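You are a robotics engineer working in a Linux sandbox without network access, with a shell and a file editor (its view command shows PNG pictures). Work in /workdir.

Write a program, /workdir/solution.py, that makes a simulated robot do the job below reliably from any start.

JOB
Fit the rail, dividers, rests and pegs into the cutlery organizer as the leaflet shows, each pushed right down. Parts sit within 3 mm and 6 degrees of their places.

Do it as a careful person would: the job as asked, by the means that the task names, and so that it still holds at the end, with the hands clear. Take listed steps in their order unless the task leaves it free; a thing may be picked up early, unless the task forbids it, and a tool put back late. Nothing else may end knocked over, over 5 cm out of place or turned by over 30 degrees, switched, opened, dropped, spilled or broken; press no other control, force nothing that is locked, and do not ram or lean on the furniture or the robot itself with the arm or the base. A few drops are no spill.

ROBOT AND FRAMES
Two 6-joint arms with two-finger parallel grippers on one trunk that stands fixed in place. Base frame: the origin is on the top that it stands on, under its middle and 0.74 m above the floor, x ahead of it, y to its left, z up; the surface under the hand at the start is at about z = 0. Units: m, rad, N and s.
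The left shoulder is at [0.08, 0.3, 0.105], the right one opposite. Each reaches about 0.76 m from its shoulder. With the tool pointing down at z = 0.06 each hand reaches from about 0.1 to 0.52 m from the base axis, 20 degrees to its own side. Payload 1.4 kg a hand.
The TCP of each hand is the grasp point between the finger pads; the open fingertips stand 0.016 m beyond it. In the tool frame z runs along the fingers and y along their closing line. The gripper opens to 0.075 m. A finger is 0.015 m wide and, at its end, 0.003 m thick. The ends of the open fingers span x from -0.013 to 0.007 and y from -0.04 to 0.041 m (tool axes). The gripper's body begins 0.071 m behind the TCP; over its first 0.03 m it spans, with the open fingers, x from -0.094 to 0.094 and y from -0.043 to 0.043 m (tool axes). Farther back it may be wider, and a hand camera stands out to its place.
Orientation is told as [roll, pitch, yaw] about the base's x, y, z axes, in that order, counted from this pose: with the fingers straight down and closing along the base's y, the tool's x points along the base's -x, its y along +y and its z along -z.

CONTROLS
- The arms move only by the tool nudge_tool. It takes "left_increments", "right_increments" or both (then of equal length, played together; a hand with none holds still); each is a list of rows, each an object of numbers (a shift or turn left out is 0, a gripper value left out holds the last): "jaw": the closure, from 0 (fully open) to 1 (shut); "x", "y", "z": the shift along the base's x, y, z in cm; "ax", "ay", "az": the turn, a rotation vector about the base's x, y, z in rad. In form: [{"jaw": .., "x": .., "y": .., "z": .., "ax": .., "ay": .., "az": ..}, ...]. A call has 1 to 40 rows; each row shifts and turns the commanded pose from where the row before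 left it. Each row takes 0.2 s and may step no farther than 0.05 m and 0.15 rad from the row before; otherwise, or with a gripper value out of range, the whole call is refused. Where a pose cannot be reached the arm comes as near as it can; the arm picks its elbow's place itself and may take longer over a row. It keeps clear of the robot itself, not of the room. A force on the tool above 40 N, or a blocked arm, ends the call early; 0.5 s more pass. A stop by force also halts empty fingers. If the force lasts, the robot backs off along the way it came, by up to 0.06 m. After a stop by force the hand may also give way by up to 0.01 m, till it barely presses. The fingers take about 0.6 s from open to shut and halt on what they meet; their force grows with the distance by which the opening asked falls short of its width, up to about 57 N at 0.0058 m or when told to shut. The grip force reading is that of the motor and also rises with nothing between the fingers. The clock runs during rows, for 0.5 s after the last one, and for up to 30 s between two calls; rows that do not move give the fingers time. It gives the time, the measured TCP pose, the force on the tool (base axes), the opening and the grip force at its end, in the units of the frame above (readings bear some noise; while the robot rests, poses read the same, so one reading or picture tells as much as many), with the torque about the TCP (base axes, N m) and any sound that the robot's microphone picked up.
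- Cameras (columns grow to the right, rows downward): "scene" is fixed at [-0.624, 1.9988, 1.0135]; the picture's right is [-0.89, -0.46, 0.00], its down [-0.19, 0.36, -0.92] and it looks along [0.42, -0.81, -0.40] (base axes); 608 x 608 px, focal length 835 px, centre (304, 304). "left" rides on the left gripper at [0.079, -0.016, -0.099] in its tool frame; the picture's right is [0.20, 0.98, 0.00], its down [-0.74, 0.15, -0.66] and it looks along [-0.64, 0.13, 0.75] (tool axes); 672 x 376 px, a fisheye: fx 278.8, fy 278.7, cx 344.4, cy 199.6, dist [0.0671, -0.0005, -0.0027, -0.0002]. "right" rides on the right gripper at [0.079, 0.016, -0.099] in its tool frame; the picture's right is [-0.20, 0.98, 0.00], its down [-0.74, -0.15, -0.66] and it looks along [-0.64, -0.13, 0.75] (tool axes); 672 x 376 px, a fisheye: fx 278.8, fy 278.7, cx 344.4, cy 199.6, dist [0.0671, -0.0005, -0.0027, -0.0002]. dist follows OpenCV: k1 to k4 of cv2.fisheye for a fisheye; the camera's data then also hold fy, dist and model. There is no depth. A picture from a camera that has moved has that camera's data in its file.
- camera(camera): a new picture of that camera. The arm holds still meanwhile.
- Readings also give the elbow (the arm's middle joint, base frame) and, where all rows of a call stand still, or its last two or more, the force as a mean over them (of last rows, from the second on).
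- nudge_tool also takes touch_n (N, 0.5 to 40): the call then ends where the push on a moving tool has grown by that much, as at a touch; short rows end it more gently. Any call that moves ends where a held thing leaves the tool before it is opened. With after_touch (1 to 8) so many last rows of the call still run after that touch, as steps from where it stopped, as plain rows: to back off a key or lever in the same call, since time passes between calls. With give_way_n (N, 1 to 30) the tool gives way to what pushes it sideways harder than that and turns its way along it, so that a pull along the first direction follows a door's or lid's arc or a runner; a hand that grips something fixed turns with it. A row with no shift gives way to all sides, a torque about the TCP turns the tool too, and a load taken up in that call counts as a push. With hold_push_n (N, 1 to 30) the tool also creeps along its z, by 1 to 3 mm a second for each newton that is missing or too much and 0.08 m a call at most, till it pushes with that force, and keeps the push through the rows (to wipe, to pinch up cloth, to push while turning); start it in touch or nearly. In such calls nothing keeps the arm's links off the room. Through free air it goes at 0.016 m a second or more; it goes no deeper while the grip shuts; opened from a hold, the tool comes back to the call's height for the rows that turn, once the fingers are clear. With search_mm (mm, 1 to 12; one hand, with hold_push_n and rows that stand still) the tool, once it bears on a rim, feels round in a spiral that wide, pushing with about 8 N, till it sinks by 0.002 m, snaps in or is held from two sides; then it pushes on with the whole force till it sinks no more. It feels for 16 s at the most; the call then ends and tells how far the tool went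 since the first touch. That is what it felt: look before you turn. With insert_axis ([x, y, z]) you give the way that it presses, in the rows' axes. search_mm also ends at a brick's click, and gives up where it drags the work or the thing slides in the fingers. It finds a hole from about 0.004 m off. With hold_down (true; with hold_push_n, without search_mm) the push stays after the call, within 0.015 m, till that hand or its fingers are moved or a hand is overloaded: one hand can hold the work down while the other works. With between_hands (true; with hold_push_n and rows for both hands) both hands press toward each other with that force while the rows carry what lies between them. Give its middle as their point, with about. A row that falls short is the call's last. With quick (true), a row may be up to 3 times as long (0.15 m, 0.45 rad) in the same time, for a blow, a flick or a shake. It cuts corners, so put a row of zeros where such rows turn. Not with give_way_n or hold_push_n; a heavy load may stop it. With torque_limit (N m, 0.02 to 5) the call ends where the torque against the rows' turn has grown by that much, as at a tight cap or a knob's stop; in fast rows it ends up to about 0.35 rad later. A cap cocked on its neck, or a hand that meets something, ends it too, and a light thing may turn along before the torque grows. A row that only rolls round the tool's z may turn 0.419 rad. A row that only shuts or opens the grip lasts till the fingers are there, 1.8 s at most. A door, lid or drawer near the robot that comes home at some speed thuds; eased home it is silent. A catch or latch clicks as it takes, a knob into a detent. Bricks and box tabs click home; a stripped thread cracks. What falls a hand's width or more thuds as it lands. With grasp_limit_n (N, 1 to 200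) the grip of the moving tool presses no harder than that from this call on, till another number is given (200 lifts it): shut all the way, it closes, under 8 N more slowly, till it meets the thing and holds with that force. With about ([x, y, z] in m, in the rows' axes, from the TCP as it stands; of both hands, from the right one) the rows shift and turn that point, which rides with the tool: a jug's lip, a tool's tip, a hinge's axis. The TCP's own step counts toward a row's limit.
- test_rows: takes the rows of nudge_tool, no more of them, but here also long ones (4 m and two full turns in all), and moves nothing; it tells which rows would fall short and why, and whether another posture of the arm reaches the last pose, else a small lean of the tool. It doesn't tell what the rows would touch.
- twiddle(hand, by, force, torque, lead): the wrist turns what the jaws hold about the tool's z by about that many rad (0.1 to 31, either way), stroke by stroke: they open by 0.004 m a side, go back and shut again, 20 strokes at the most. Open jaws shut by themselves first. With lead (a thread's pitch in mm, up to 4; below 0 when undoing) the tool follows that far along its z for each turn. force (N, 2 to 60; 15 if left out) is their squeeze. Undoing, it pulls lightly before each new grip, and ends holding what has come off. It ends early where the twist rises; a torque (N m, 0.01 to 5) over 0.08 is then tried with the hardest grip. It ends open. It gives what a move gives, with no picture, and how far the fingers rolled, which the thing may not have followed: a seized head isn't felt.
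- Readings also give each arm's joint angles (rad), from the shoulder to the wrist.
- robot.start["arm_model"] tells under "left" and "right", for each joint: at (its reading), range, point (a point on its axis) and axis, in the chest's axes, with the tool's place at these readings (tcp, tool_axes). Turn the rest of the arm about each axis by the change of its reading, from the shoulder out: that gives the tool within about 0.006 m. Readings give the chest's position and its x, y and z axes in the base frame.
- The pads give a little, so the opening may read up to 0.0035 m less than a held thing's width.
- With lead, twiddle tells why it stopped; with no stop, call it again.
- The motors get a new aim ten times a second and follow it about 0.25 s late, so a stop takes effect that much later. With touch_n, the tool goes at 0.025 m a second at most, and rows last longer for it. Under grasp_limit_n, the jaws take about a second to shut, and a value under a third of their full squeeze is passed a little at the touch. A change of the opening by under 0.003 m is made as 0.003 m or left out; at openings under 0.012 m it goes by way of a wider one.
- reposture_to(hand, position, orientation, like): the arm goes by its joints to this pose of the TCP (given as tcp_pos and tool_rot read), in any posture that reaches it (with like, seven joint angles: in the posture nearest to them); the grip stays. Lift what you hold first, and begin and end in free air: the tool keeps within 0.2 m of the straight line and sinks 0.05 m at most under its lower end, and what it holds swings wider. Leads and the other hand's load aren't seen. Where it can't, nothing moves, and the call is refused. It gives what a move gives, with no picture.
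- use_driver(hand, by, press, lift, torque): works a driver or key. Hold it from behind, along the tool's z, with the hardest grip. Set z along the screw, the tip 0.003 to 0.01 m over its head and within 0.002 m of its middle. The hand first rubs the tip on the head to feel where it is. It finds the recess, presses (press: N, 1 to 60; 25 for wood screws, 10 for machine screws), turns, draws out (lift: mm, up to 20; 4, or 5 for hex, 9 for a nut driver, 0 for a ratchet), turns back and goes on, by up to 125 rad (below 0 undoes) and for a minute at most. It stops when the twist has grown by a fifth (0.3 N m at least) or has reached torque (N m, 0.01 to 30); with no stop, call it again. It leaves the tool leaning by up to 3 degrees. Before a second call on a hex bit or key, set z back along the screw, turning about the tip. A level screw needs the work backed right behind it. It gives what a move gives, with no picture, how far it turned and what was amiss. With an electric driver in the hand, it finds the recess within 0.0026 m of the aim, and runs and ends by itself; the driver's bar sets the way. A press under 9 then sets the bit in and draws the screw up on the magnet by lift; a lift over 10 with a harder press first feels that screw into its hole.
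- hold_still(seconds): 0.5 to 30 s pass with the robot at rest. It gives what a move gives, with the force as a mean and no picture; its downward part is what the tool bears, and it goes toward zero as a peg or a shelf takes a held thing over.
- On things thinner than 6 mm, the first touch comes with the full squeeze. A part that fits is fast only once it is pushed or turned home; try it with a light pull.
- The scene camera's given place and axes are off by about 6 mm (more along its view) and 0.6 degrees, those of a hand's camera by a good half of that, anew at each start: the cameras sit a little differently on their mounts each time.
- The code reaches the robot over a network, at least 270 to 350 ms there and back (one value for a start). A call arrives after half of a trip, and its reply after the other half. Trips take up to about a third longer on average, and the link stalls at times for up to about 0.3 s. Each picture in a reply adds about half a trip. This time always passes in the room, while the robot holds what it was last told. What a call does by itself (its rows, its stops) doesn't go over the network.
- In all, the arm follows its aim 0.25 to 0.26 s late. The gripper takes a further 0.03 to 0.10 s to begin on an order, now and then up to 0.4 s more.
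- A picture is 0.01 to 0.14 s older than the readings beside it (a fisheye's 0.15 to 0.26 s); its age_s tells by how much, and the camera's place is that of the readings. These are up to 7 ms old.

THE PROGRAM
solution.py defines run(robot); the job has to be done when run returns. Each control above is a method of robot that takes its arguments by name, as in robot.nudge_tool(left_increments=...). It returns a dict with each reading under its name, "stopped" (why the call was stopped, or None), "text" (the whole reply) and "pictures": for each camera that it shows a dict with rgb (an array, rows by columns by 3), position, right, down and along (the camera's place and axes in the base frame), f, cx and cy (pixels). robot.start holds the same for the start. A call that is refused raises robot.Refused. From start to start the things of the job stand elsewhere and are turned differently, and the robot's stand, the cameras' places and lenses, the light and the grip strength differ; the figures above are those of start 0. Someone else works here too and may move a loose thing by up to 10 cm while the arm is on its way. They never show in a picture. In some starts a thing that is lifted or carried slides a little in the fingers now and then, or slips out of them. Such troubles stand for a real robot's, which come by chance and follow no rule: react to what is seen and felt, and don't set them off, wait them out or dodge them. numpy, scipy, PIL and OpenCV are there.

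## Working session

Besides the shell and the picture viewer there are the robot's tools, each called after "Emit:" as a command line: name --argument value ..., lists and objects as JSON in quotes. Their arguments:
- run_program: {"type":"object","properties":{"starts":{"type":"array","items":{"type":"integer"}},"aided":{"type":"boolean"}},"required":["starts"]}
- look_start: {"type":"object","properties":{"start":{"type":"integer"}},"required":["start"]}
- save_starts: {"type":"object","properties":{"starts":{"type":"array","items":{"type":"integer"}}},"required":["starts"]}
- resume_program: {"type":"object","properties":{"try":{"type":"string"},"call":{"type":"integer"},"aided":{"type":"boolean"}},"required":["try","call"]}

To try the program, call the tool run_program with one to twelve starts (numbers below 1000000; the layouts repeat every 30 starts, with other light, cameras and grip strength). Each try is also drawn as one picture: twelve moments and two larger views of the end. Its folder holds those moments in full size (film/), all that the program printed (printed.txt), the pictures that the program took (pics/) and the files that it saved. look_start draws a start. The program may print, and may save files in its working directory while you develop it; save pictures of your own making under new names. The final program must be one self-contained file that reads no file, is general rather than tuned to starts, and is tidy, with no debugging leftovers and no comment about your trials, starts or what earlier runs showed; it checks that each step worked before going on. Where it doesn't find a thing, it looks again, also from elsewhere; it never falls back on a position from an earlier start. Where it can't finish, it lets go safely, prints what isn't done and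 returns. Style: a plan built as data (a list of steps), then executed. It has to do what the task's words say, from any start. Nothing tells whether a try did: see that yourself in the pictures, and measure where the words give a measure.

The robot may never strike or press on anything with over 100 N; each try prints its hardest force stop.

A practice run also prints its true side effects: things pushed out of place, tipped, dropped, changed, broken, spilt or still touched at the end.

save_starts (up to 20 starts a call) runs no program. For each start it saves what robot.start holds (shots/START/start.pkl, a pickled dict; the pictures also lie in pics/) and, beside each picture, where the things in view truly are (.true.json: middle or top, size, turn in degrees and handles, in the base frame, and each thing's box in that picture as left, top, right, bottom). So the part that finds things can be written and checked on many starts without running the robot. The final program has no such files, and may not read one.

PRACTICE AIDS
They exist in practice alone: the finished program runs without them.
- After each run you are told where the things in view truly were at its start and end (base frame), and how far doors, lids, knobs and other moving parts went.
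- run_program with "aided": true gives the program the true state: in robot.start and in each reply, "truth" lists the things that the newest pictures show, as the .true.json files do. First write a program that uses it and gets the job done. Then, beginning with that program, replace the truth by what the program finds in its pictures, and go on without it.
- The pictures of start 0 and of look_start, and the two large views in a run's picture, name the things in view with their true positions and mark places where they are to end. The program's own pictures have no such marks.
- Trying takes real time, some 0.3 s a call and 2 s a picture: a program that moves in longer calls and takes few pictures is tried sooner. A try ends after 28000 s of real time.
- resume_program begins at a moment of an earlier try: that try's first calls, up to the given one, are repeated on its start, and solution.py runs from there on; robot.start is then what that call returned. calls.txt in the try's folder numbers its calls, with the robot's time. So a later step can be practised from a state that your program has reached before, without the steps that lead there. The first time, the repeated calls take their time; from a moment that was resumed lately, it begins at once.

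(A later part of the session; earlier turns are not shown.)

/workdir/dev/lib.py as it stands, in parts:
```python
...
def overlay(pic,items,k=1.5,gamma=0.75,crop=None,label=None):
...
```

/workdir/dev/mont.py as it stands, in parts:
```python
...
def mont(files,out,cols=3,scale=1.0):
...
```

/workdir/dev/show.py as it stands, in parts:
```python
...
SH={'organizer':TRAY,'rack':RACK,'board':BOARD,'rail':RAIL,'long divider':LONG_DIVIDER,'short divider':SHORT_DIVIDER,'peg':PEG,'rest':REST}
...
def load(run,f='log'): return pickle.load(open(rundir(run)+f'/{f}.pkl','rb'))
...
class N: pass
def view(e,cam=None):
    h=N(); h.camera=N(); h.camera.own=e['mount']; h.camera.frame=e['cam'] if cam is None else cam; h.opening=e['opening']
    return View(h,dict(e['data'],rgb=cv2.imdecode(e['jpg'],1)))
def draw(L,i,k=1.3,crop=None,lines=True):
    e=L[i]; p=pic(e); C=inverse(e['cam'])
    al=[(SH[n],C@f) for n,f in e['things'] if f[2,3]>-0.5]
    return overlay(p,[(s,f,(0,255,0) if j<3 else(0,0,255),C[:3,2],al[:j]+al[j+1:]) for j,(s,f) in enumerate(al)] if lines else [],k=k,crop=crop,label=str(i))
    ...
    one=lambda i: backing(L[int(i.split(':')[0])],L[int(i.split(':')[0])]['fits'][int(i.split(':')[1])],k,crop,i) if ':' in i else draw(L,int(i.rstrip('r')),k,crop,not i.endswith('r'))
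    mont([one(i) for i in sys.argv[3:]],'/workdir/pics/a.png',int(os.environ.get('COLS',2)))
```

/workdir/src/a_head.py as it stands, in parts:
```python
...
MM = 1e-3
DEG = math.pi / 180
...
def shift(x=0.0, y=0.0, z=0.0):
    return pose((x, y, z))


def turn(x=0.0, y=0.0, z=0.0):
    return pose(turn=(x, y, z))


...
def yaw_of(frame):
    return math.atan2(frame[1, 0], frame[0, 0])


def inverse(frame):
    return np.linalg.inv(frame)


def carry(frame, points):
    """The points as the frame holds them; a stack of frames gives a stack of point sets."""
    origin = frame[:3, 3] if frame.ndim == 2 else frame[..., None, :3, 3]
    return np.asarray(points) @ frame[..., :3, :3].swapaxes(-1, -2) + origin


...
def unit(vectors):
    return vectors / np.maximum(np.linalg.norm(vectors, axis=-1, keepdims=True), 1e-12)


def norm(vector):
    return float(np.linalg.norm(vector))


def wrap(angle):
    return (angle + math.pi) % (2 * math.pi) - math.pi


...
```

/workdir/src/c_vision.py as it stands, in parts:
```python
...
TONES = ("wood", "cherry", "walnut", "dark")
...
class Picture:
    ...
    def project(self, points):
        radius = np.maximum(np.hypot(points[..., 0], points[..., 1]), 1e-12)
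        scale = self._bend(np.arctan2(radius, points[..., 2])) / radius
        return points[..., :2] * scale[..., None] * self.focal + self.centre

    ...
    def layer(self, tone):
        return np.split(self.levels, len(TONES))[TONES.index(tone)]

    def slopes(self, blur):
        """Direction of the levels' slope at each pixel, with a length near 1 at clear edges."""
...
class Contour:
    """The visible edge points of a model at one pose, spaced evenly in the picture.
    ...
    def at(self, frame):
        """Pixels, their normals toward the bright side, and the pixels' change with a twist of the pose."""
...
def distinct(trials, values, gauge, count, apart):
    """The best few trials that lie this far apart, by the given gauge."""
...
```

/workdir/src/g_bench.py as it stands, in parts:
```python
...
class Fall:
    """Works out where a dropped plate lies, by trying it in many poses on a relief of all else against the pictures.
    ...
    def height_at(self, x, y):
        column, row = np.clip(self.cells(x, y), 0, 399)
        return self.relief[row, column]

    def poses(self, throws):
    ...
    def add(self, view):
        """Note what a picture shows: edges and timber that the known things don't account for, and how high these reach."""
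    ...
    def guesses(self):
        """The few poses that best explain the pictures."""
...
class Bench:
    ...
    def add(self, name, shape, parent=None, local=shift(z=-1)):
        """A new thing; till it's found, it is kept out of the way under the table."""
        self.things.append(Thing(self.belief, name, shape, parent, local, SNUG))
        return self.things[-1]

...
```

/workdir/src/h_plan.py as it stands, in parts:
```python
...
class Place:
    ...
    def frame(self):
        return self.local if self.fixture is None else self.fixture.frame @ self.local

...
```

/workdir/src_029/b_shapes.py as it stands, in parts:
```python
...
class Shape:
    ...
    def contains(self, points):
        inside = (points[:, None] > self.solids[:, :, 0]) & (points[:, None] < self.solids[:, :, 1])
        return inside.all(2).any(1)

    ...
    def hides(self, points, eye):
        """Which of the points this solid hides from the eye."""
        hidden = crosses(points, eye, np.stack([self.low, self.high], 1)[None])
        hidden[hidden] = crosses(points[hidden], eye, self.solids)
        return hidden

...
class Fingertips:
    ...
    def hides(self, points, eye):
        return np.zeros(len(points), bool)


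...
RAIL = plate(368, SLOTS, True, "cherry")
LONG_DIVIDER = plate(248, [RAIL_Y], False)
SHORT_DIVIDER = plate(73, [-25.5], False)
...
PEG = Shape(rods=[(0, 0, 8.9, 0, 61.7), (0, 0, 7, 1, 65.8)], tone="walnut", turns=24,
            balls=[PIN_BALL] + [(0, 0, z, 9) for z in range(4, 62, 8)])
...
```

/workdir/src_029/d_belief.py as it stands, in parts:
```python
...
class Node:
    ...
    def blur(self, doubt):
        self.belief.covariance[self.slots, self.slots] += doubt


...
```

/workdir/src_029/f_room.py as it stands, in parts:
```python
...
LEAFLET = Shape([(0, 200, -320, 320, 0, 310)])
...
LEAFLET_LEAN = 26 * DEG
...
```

```bash
cd /workdir/dev; cat > f3.py <<'E'
from show import *
# list the falls of runs
for run in sys.argv[1:]:
    L=load(run); 
    for k,F in enumerate(load(run,'falls')):
        print(run,k,L[0]['things'][F['part']][0],F['first'],F['end'],'last',F['last'][:3,3]*1000,'%.0f'%(yaw_of(F['last'])/DEG))
E
python3 f3.py 030_3 030_5 030_6 030_7 030_8 030_9 030_13 030_14; grep -h -E "DROPPED" ../runs/030_start*/trace.txt
```

```text
030_3 0 short divider 46 49 last [ 401.252 -422.443   81.938] -0
030_3 1 short divider 52 55 last [ 393.227 -521.38    94.951] -1
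030_5 0 long divider 20 22 last [305.12   51.995  75.671] 0
030_5 1 long divider 25 27 last [340.313 -24.443  95.827] -1
030_5 2 short divider 30 33 last [ 396.824 -471.097   72.72 ] 0
030_5 3 short divider 36 42 last [ 417.675 -443.03    96.47 ] -1
030_6 0 long divider 39 41 last [338.253 258.086 115.548] -2
030_6 1 short divider 44 50 last [427.591 184.739  88.423] -1
030_6 2 short divider 53 55 last [ 109.36  -108.478   74.808] -0
030_7 0 long divider 35 39 last [332.832 355.951  95.771] 8
030_7 1 short divider 42 44 last [428.069 147.942  81.897] 5
030_7 2 short divider 47 49 last [440.29   85.306  72.35 ] 6
030_8 0 long divider 36 42 last [316.771 241.558  92.26 ] -5
030_8 1 short divider 45 48 last [ 401.604 -213.755   78.702] -1
030_8 2 short divider 51 57 last [346.237 -16.969  95.375] -8
030_9 0 short divider 44 46 last [398.285  67.549  82.888] -2
030_9 1 short divider 49 53 last [370.025 132.631  91.021] -4
030_13 0 long divider 19 25 last [308.226 315.953 100.755] 4
030_13 1 long divider 28 31 last [339.49  343.9    96.815] 2
030_13 2 short divider 34 36 last [119.634 -78.238  97.331] 1
030_13 3 short divider 39 41 last [213.355  89.796 104.388] 0
030_14 0 long divider 31 33 last [ 274.592 -112.437   90.53 ] -4
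030_14 1 short divider 36 39 last [ 390.952 -375.604   90.409] -2
030_14 2 short divider 42 44 last [ 387.483 -524.062   76.853] -1
[69 t215 p18] DROPPED long divider row 10 11 [308.2 316.  100.8] tilt 0
[92 t288 p27] DROPPED long divider row 8 15 [339.5 343.9  96.8] tilt 3
[110 t341 p33] DROPPED short divider row 14 17 [119.6 -78.2  97.3] tilt 11
[126 t389 p38] DROPPED short divider row 14 20 [213.4  89.8 104.4] tilt 1
[129 t358 p30] DROPPED long divider row 8 9 [ 274.6 -112.4   90.5] tilt 0
[146 t401 p35] DROPPED short divider row 6 13 [ 391.  -375.6   90.4] tilt 1
[165 t448 p41] DROPPED short divider row 4 12 [ 387.5 -524.1   76.9] tilt 1
[202 t514 p45] DROPPED short divider row 5 14 [ 401.3 -422.4   81.9] tilt 1
[220 t566 p51] DROPPED short divider row 6 14 [ 393.2 -521.4   95. ] tilt 1
[76 t238 p19] DROPPED long divider row 3 10 [305.1  52.   75.7] tilt 0
[91 t275 p24] DROPPED long divider row 7 11 [340.3 -24.4  95.8] tilt 1
[108 t324 p29] DROPPED short divider row 3 13 [ 396.8 -471.1   72.7] tilt 1
[125 t369 p35] DROPPED short divider row 8 13 [ 417.7 -443.    96.5] tilt 0
[160 t425 p38] DROPPED long divider row 14 16 [338.3 258.1 115.5] tilt 0
[176 t469 p43] DROPPED short divider row 11 12 [427.6 184.7  88.4] tilt 0
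[200 t556 p52] DROPPED short divider row 16 17 [ 109.4 -108.5   74.8] tilt 0
[149 t404 p34] DROPPED long divider row 12 14 [332.8 356.   95.8] tilt 1
[168 t462 p41] DROPPED short divider row 7 12 [428.1 147.9  81.9] tilt 1
[184 t500 p46] DROPPED short divider row 5 10 [440.3  85.3  72.4] tilt 0
[151 t408 p35] DROPPED long divider row 8 13 [316.8 241.6  92.3] tilt 2
[179 t506 p44] DROPPED short divider row 4 13 [ 401.6 -213.8   78.7] tilt 2
[197 t553 p50] DROPPED short divider row 11 12 [346.2 -17.   95.4] tilt 0
[198 t522 p43] DROPPED short divider row 5 11 [398.3  67.5  82.9] tilt 1
[216 t568 p48] DROPPED short divider row 7 9 [370.  132.6  91. ] tilt 0
```

```bash
cd /workdir/dev; cat > f4.py <<'E'
from show import *
ims=[]
for a in sys.argv[1:]:
    run,idx=a.split(':'); L=load(run)
    for i in idx.split(','):
        im=draw(L,int(i),0.75,None,False); cv2.putText(im,run,(40,15),0,0.5,(0,255,255),1); ims.append(im)
mont(ims,'/workdir/pics/a.png',3)
E
python3 f4.py 030_5:36,37,38 030_6:44,45,46 030_8:36,37,38 030_8:51,52,53 030_13:19,20,21
```

```text
(no output)
```

View /workdir/pics/a.png

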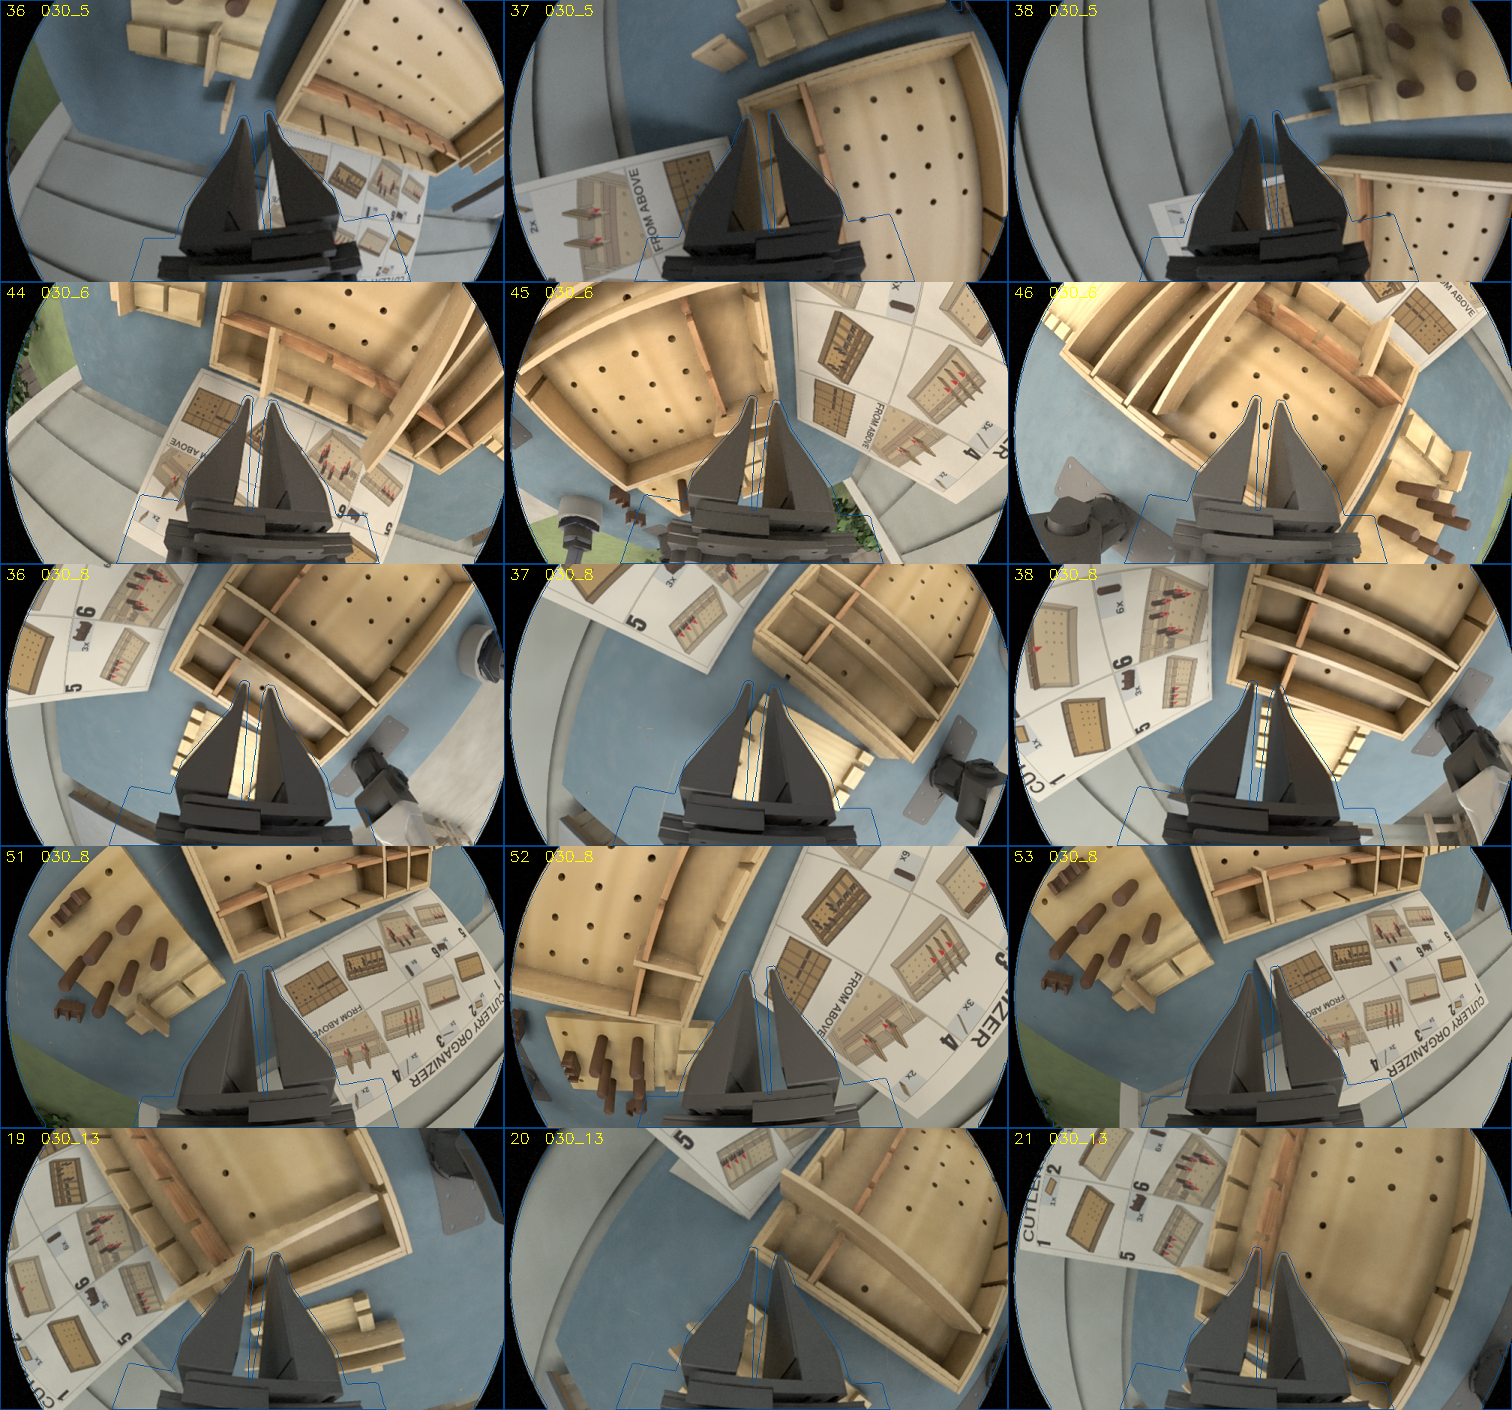

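```bash
cd /workdir/dev; cat > f5.py <<'E'
from show import *
NAMES={RAIL:'cross rail',LONG_DIVIDER:'long divider',SHORT_DIVIDER:'short divider'}
def things(e):
    out=[]
    for n,f in e['things']:
        t=N(); t.shape=SH[n]; t.frame=f; out.append(t)
    return out
def cases(runs):
    for run in runs:
        L=load(run)
        for k,F in enumerate(load(run,'falls')):
            E=L[F['first']:F['end']]; T=things(E[0]); p=T[F['part']]; p.frame=F['last']; O=[t for t in T if t is not p]
            # the true one: of that name, and away from the known others
            C=[u for e in E for u in e['truth'] if u['name']==NAMES[p.shape]]
            known=[carry(t.frame,t.shape.middle) for t in O if t.shape is p.shape]
            C=[u for u in C if all(norm(u['centre']-m)>0.015 for m in known)]
            true=min(C,key=lambda u:norm((u['centre']-p.frame[:3,3])[:2])) if C else None
            yield '%s#%d'%(run,k),E,p,O,true
if __name__=='__main__':
    for name,E,p,O,true in cases(sys.argv[1:]):
        F=Fall(p,O,np.random.default_rng(0)); out=''
        for e in E[:3]:
            F.add(view(e)); G=F.guesses(); out+=' %4.0f'%(norm(carry(G[0],p.shape.middle)-true['centre'])*1000 if true else -1)
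        print(name,NAMES[p.shape][:5],out,'| true',true and (true['centre'],true['yaw'],true['tilt'],true['foot_top_z']),'off %.0f'%(norm((true['centre']-p.frame[:3,3])[:2])*1000) if true else '',flush=True)
E
time python3 f5.py 030_3 030_5 030_6 030_7 030_8 030_9 030_13 030_14
```

```text
030_3#0 short   124   26   17 | true ([0.396, -0.473, 0.042], 1.0, 0, [0.02, 0.064]) off 51
030_3#1 short   155  294  179 | true ([0.386, -0.555, 0.028], 0.0, 0, [0.006, 0.05]) off 34
030_5#0 long     16    5 | true ([0.305, 0.06, 0.028], 0.0, 0, [0.006, 0.05]) off 8
030_5#1 long      3    3 | true ([0.336, 0.028, 0.022], -1.0, 0, [0.0, 0.044]) off 53
030_5#2 short   131   20  105 | true ([0.395, -0.485, 0.028], 0.0, 0, [0.006, 0.05]) off 14
030_5#3 short    87   85   85 | true ([0.395, -0.485, 0.028], 0.0, 0, [0.006, 0.05]) off 48
030_6#0 long     16   11 | true ([0.345, 0.293, 0.069], 0.0, 16, [0.014, 0.123]) off 36
030_6#1 short   171  200  208 | true ([0.413, 0.146, 0.069], 12.0, 20, [0.036, 0.103]) off 41
030_6#2 short    50    6 | true ([0.188, -0.085, 0.018], -159.0, 90, [0.015, 0.021]) off 82
030_7#0 long     49  287    7 | true ([0.331, 0.4, 0.071], 7.0, 17, [0.014, 0.127]) off 44
030_7#1 short     3  367 | true ([0.421, 0.083, 0.015], -9.0, 56, [0.0, 0.03]) off 65
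030_7#2 short     6    5 | true ([0.432, 0.025, 0.018], -4.0, 91, [0.0, 0.036]) off 61
030_8#0 long    123    3   10 | true ([0.317, 0.309, 0.022], -9.0, 17, [0.0, 0.044]) off 67
030_8#1 short    36    2  166 | true ([0.395, -0.255, 0.028], 0.0, 0, [0.006, 0.05]) off 42
030_8#2 short    29  207  220 | true ([0.35, -0.018, 0.037], -9.0, 0, [0.015, 0.059]) off 4
030_9#0 short     1    5 | true ([0.44, -0.018, 0.016], 14.0, 94, [0.0, 0.032]) off 95
030_9#1 short   150    4    4 | true ([0.392, 0.074, 0.02], 0.0, 36, [0.0, 0.039]) off 63
030_13#0 long     16   14  177 | true ([0.307, 0.318, 0.059], 3.0, 11, [0.015, 0.104]) off 2
030_13#1 long    118   19  118 | true ([0.307, 0.318, 0.059], 3.0, 11, [0.015, 0.104]) off 42
030_13#2 short     4    4 | true ([0.072, -0.078, 0.022], -15.0, 0, [0.0, 0.044]) off 48
030_13#3 short     6    7 | true ([0.255, 0.091, 0.018], 1.0, 90, [0.015, 0.021]) off 42
030_14#0 long      2   18 | true ([0.284, -0.06, 0.067], -6.0, 18, [0.015, 0.12]) off 53
030_14#1 short   262  375  190 | true ([0.399, -0.462, 0.023], -5.0, 90, [0.02, 0.026]) off 87
030_14#2 short    65   22 | true ([0.397, -0.556, 0.028], 0.0, 0, [0.006, 0.05]) off 33
real	1m45.884s
user	1m45.026s
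sys	0m0.895s
```

```bash
cd /workdir/dev; cat > fall2.py <<'E'
P=dict(bias=0.25,area=0.15,smooth=1.0,miss=2.0,prior=6.0,reachbias=0.03,n=16000)
class Fall2(Fall):
    WAYS = np.array([(math.cos(a), math.sin(a)) for a in np.arange(8) * math.pi / 8], np.float32)
    def __init__(self, part, others, random):
        super().__init__(part, others, random)
        self.scatter = np.array([0.045, 0.045, 0.02 / part.shape.high[0], 1.2])
        self.edges = self.shape.edges[::len(self.shape.edges) // 120]
        self.edges = np.split(self.edges * np.r_[np.ones(12), len(self.shape.edges) / len(self.edges)], [3, 6, 9, 12], axis=1)
        face = np.array(list(itertools.product(np.linspace(-1, 1, 26)[1:-1] * self.shape.high[0], [0], np.linspace(6, 38, 4) * MM)))
        self.face = face[self.shape.contains(face)]
    def sector(self, normals):
        return np.rint(np.arctan2(normals[..., 1], normals[..., 0]) * 8 / math.pi).astype(int) % 8
    def add(self, view):
        camera = view.hand.camera.frame
        rays = view.rays(np.indices(view.size).T) @ camera[:3, :3].T
        known = np.zeros(view.blind.shape, np.float32)
        for height in np.arange(2, 84, 2) * MM:
            points = camera[:2, 3] + rays[..., :2] * (height - camera[2, 3]) / np.minimum(rays[..., 2:], -0.05)
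            known[self.height_at(*points.T).T >= height] = height
        marks = (np.split(view.slopes(1.2), len(TONES))[TONES.index(self.shape.tone)] @ self.WAYS.T) ** 2
        contour = Contour(view, [(thing.shape, thing.frame) for thing in self.others], inverse(camera), camera[2, :3], (), 9000)
        pixels, normals, _ = contour.at(inverse(camera))
        outlines = np.zeros_like(marks)
        column, row = np.rint(pixels).astype(int).T
        outlines[row, column, self.sector(normals)] = 1
        box = np.ones((5, 5), np.uint8)
        missing = (outlines * (0.5 - cv2.dilate(marks, box))).sum(2)
        old = cv2.dilate(outlines + np.roll(outlines, 1, 2) + np.roll(outlines, -1, 2), box) > 0
        timber = view.rgb[..., 0] > 1.25 * view.rgb[..., 2] + 3
        cherry = cv2.blur(view.layer("cherry"), (3, 3))
        if self.shape.tone == "cherry":
            cover = np.clip(8 * (cherry - 0.48), -1, 1)
        else:
            cover = np.where(timber, cv2.dilate(known, box) == 0, -1)
        cover = cv2.blur((cover - P['smooth'] * marks.max(2) ** 2 + P['miss'] * missing).astype(np.float32), (3, 3)) * (view.blind == 0)
        new = np.where(old, P['bias'], marks) - P['bias']
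        edges = {reach: (cv2.dilate(new, np.ones((2 * reach + 1,) * 2)) - P['reachbias'] * reach) * (view.blind == 0)[..., None] for reach in (1, 3, 6)}
        self.witnesses.append((view, camera, cv2.erode(known, np.ones((3, 3))), edges, cover))
    def scores(self, throws, reach, parts=False):
        frames = self.poses(throws).astype(np.float32)
        result = [-P['prior'] * (((throws - self.origin) / self.scatter)[:, :3] ** 2).sum(1)]
        places, ways, first, second, spacing = self.edges
        for view, camera, known, edges, cover in self.witnesses:
            def seen(points):
                pixels = view.project(carry(inverse(camera) @ frames, points))
                index = tuple(np.clip(pixels + 0.5, 0, view.size - 1).astype(int).transpose(2, 0, 1)[::-1])
                return pixels, index, (carry(frames, points)[..., 2] > known[index] - 2 * MM) & (abs(pixels - view.size / 2) < view.size / 2).all(2)

            eye = carry(inverse(frames), camera[None, :3, 3])
            sight = eye - places
            pixels, index, free = seen(places)
            free &= np.maximum((sight * first).sum(2), (sight * second).sum(2)) > 0
            steps = seen(places + spacing * ways)[0] - pixels
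            result.append((free * np.linalg.norm(steps, axis=2) * edges[reach][(*index, (self.sector(steps) + 4) % 8)]).sum(1))
            _, index, free = seen(self.face)
            sight = eye[:, 0] - self.shape.middle
            size = self.shape.high - self.shape.low
            area = abs(unit(sight)) @ (size.prod() / size) * view.focal.prod() / (sight ** 2).sum(1)
            result.append(P['area'] * area * (free * cover[index]).mean(1))
        return np.array(result).T if parts else sum(result)
    def guesses(self):
        throws = self.origin + self.scatter * self.random.standard_normal((P['n'], 4))
        throws[::2, 3] = self.random.choice((0, 1, -1, 2), len(throws) // 2, p=(0.3, 0.33, 0.33, 0.04)) * math.pi / 2
        values = np.concatenate([self.scores(some, 6) for some in np.split(throws, 16)])
        gauge = np.array([1, 1, self.shape.high[0], 0.02]) / MM
        for count, width, reach in ((80, 5, 6), (50, 3, 3), (25, 3, 3), (12, 1.5, 1), (8, 1, 1)):
            leaders = distinct(throws, values, np.diag(gauge ** 2), count, 8)
            trials = leaders[:, None] + width / gauge * self.random.standard_t(3, (len(leaders), 60, 4))
            trials[:, 0] = leaders
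            throws = trials.reshape(-1, 4)
            values = self.scores(throws, reach)
        self.best = distinct(throws, values, np.diag(gauge ** 2), 5, 8)
        return self.poses(self.best)
E
cat > f6.py <<'E'
from f5 import *
exec(open('fall2.py').read())
P.update(eval('dict(%s)'%os.environ.get('P','')))
good=tot=0
for name,E,p,O,true in cases(sys.argv[1:]):
    if name in ('030_5#0','030_5#3','030_13#1'): continue
    F=Fall2(p,O,np.random.default_rng(0))
    for e in E[:3]: F.add(view(e))
    G=F.guesses(); d=[norm(carry(g,p.shape.middle)-true['centre'])*1000 for g in G]; s=F.scores(F.best,1,True)
    F.origin0=F.origin; tr=np.array([[*true['centre'][:2],true['yaw']*DEG+a,r] for a in (0,math.pi) for r in np.arange(-8,9)*0.2]); tr[:,2]=F.origin[2]+wrap(tr[:,2]-F.origin[2])
    tr=(tr[:,None]+np.random.default_rng(0).standard_normal((len(tr),150,4))*(0.005,0.005,0.02,0.1)).reshape(-1,4); ts=F.scores(tr,1)
    tot+=1; good+=d[0]<12
    print(name,NAMES[p.shape][:5],'%4.0f'%d[0],'' if d[0]<12 else 'BAD', 'score %.0f next %.0f near-truth %.0f'%(s[0].sum(),s[1].sum(),ts.max()),np.round(s[0]).astype(int),flush=True)
print(good,tot)
E
time python3 f6.py 030_3 030_5 030_6 030_7 030_8 030_9 030_13 030_14
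```

```text
030_3#0 short   17 BAD score 419 next 367 near-truth 206 [-12  89  59 104 -29 122  86]
030_3#1 short   24 BAD score 78 next 76 near-truth -61 [ -8  41  -9  30 -41  76 -11]
030_5#1 long     3  score 1086 next 1085 near-truth 1075 [ -8 541 196 313  45]
030_5#2 short   16 BAD score 259 next 251 near-truth 260 [ -1 107 -43 143  -8  81 -19]
030_6#0 long    11  score 726 next 633 near-truth 687 [ -3 454  27 246   1]
030_6#1 short  195 BAD score 584 next 559 near-truth 92 [-169   89  211   68  152   86  148]
030_6#2 short    6  score 300 next 237 near-truth 288 [-21 112   7 131  71]
030_7#0 long     5  score 683 next 584 near-truth 542 [  -6  240   -6  208   70  299 -122]
030_7#1 short    4  score 844 next 790 near-truth 842 [-13 209 310 133 205]
030_7#2 short    5  score 671 next 547 near-truth 664 [-11 209 192 157 124]
030_8#0 long     4  score 840 next 809 near-truth 819 [-15  -3   0 375 483   0   0]
030_8#1 short    3  score 151 next 151 near-truth 128 [ -5  79  -6 114  12  41 -83]
030_8#2 short  176 BAD score 687 next 683 near-truth -51 [-131   95  180   89  253   56  145]
030_9#0 short    5  score 568 next 498 near-truth 538 [-30 152 127 179 141]
030_9#1 short    4  score 344 next 287 near-truth 356 [-13  67  -2 132  76  66  18]
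030_13#0 long    84 BAD score 690 next 671 near-truth 306 [-21  56 133 155 158  41 168]
030_13#2 short    3  score 538 next 532 near-truth 551 [ -7 186  77 165 116]
030_13#3 short    6  score 312 next 180 near-truth 274 [ -7 161  -6 165  -2]
030_14#0 long     8  score 680 next 675 near-truth 605 [ -9 483  11 278 -83]
030_14#1 short  227 BAD score 634 next 629 near-truth 103 [-116  141  251   -2    0   86  273]
030_14#2 short   24 BAD score 119 next 118 near-truth 33 [ -7  82 -14  75 -17]
13 21
real	1m36.732s
user	1m33.749s
sys	0m2.515s
```

```bash
cd /workdir/dev; cat > f7.py <<'E'
from f5 import *
exec(open('fall2.py').read())
P.update(eval('dict(%s)'%os.environ.get('P','')))
ims=[]
for a in sys.argv[1:]:
  for name,E,p,O,true in cases([a.split('#')[0]]):
    if name!=a: continue
    F=Fall2(p,O,np.random.default_rng(0))
    for e in E[:3]: F.add(view(e))
    G=F.guesses()
    for k,e in enumerate((E[:3]+E)[:3]):
        C=inverse(e['cam']); al=[(t.shape,C@t.frame) for t in O if t.frame[2,3]>-0.5]
        im=overlay(pic(e),[(s,f,(255,0,0),C[:3,2],al[:j]+al[j+1:]) for j,(s,f) in enumerate(al) if os.environ.get('ALL')]+[(p.shape,C@G[0],(0,255,0),C[:3,2],al)],k=1,label=name,crop=(70,0,600,260))
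        u,v=pic(e).project(carry(C,true['centre'])); cv2.circle(im,(int(u)-70,int(v)),3,(0,0,255),1); ims.append(im)
mont(ims,'/workdir/pics/a.png',3)
E
ALL=1 python3 f7.py 030_3#0 030_6#1 030_8#2 030_13#0 030_14#1
```

```text
(no output)
```

View /workdir/pics/a.png

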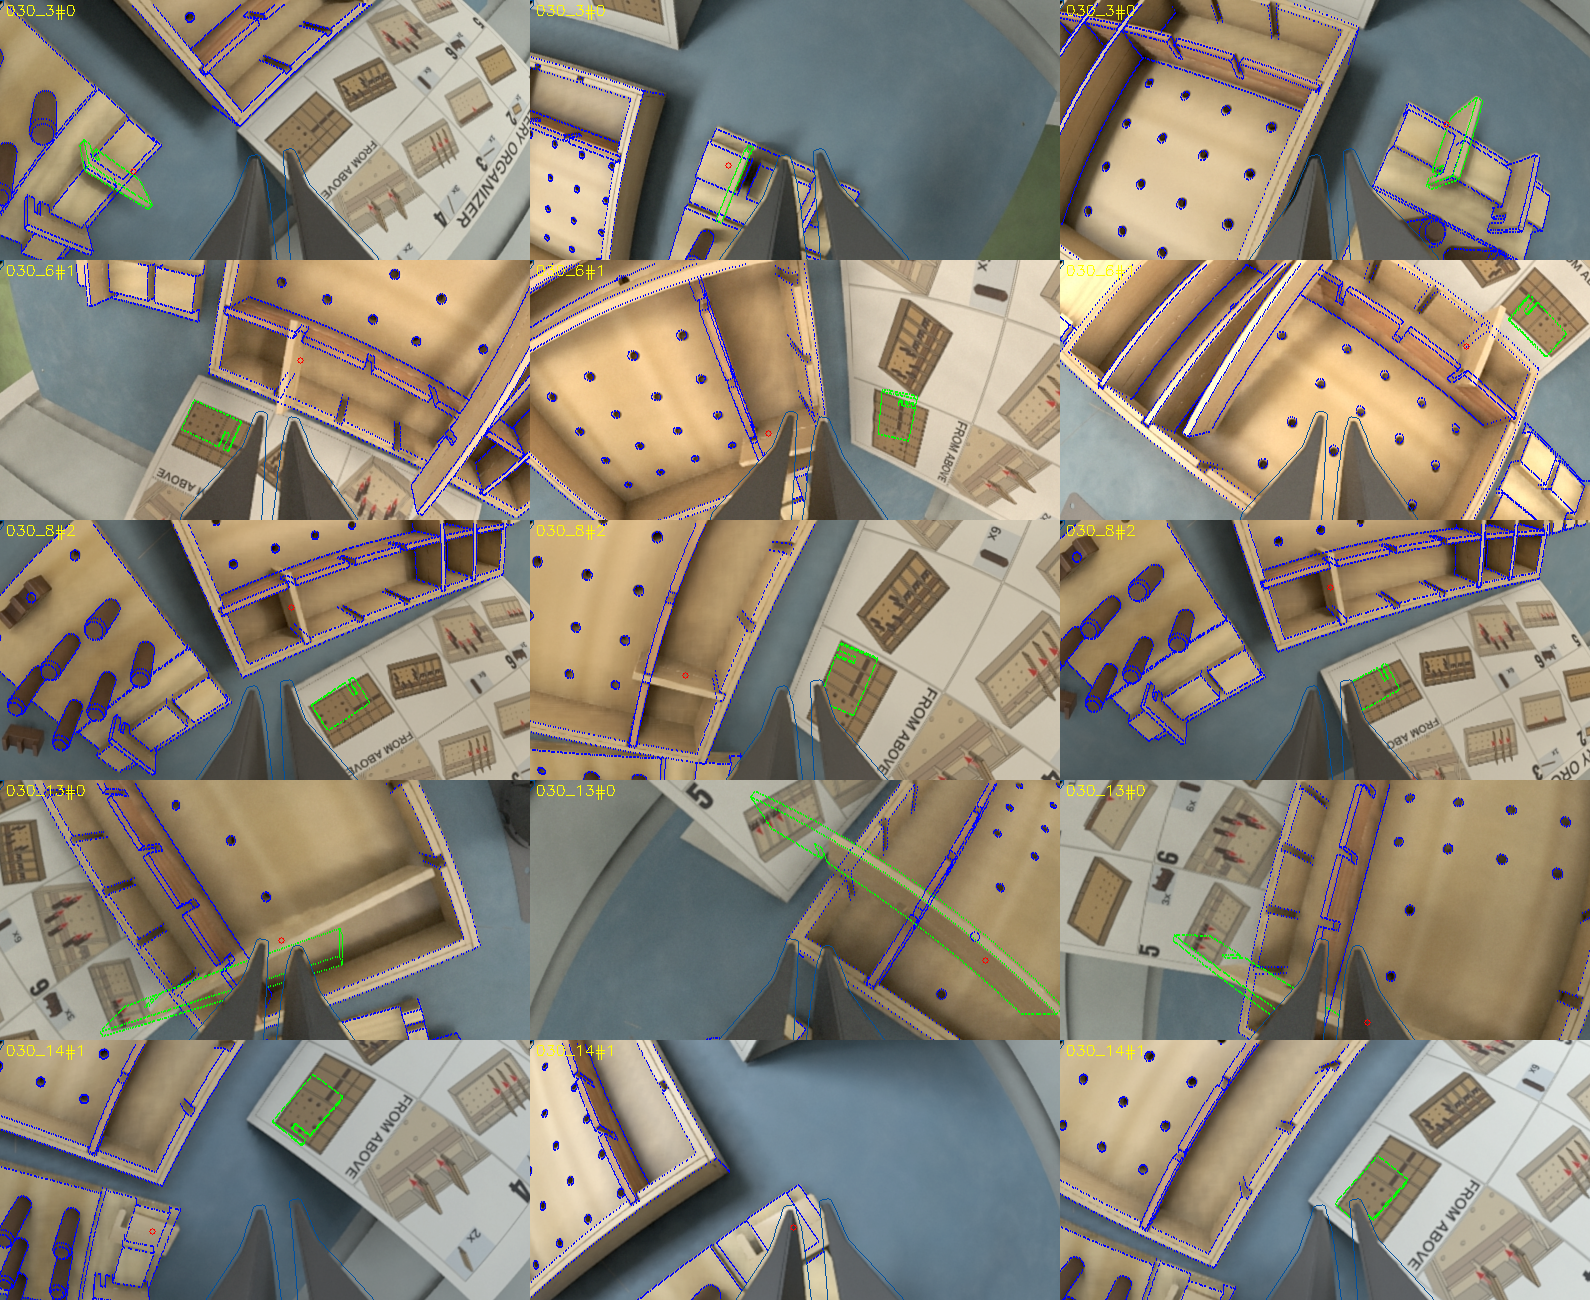

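```bash
cd /workdir/dev; python3 - <<'E'
s=open('f5.py').read()
s=s.replace("""            yield""","""            if true:
                fx=[(carry(t.frame,t.shape.middle)[:2],u['centre'][:2]) for t in T[:1] for e in E for u in e['truth'] if u['name']=='cutlery organizer']
                fx+=[(carry(t.frame,t.shape.middle)[:2],min((u['centre'][:2] for u in e['truth'] if u['name']=='dish peg'),key=lambda c:norm(c-t.frame[:2,3]))) for t in T if t.shape is PEG for e in E if sum(u['name']=='dish peg' for u in e['truth'])==6]
                if fx: a,b=min(fx,key=lambda ab:norm(ab[0]-true['centre'][:2])); true=dict(true,centre=np.array(true['centre'])+(*(a-b),0))
            front=max(carry(t.frame,t.shape.corners)[:,0].max() for t in T[:3])+0.015; p.leaflet=shift(front,T[0].frame[1,3])@turn(y=LEAFLET_LEAN)
            yield""")
open('f5.py','w').write(s)
s=open('fall2.py').read()
s=s.replace("        self.edges = self.shape.edges[::","        self.leaflet=part.leaflet\n        self.edges = self.shape.edges[::")
s=s.replace("""        new = np.where(old, P['bias'], marks) - P['bias']
""","""        back = inverse(self.leaflet)
        printed = LEAFLET.hides(carry(back, camera[:3, 3] + rays.reshape(-1, 3) * camera[2, 3] / np.maximum(-rays[..., 2], 0.2).reshape(-1, 1)), carry(back, camera[:3, 3])).reshape(known.shape) & (known == 0)
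        cover = np.where(printed, np.minimum(cover, 0), cover)
        new = (np.where(old, P['bias'], marks) - P['bias']) * np.where(printed, 0.3, 1)[..., None].astype(np.float32)
""")
open('fall2.py','w').write(s)
E
time python3 f6.py 030_3 030_5 030_6 030_7 030_8 030_9 030_13 030_14
```

```text
030_3#0 short    5  score 388 next 342 near-truth 383 [-12  60  59 103 -28 109  96]
030_3#1 short   15 BAD score 83 next 79 near-truth 103 [ -8  79 -11  23 -15  14   2]
030_5#1 long     2  score 1114 next 1089 near-truth 1060 [ -8 557 189 329  46]
030_5#2 short   15 BAD score 255 next 250 near-truth 258 [ -1  80 -12 153  -1  46  -9]
030_6#0 long     2  score 619 next 594 near-truth 484 [ -3 405  -3 219   1]
030_6#1 short    7  score 149 next 143 near-truth 65 [ -7 119  -7  13  -8  41  -2]
030_6#2 short    2  score 300 next 237 near-truth 289 [-21 112   7 131  71]
030_7#0 long     2  score 643 next 506 near-truth 590 [ -6 225  12 183  19 299 -90]
030_7#1 short    2  score 844 next 790 near-truth 841 [-13 209 310 133 205]
030_7#2 short    2  score 671 next 547 near-truth 656 [-11 209 192 157 124]
030_8#0 long     3  score 839 next 809 near-truth 799 [-15  -3   0 381 476   0   0]
030_8#1 short    4  score 151 next 151 near-truth 136 [ -5  79  -6 114  12  41 -83]
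030_8#2 short   29 BAD score 75 next 75 near-truth -70 [  -1  133  -29   19 -138  121  -29]
030_9#0 short    3  score 327 next 264 near-truth 314 [-29 120  42 142  52]
030_9#1 short    1  score 348 next 298 near-truth 340 [-13  69  -2 146  74  56  18]
030_13#0 long     9  score 211 next 96 near-truth 122 [   0  254  -51  -75 -105  195   -7]
030_13#2 short    3  score 538 next 532 near-truth 550 [ -7 186  77 165 116]
030_13#3 short    3  score 312 next 180 near-truth 277 [ -7 161  -6 165  -2]
030_14#0 long    13 BAD score 548 next 536 near-truth 510 [ -9 420 -52 269 -80]
030_14#1 short    2  score 290 next 144 near-truth 289 [-24 104   5  95   1  99  10]
030_14#2 short   18 BAD score 119 next 118 near-truth 51 [ -7  82 -14  75 -17]
16 21
real	1m47.941s
user	1m49.593s
sys	0m2.876s
```

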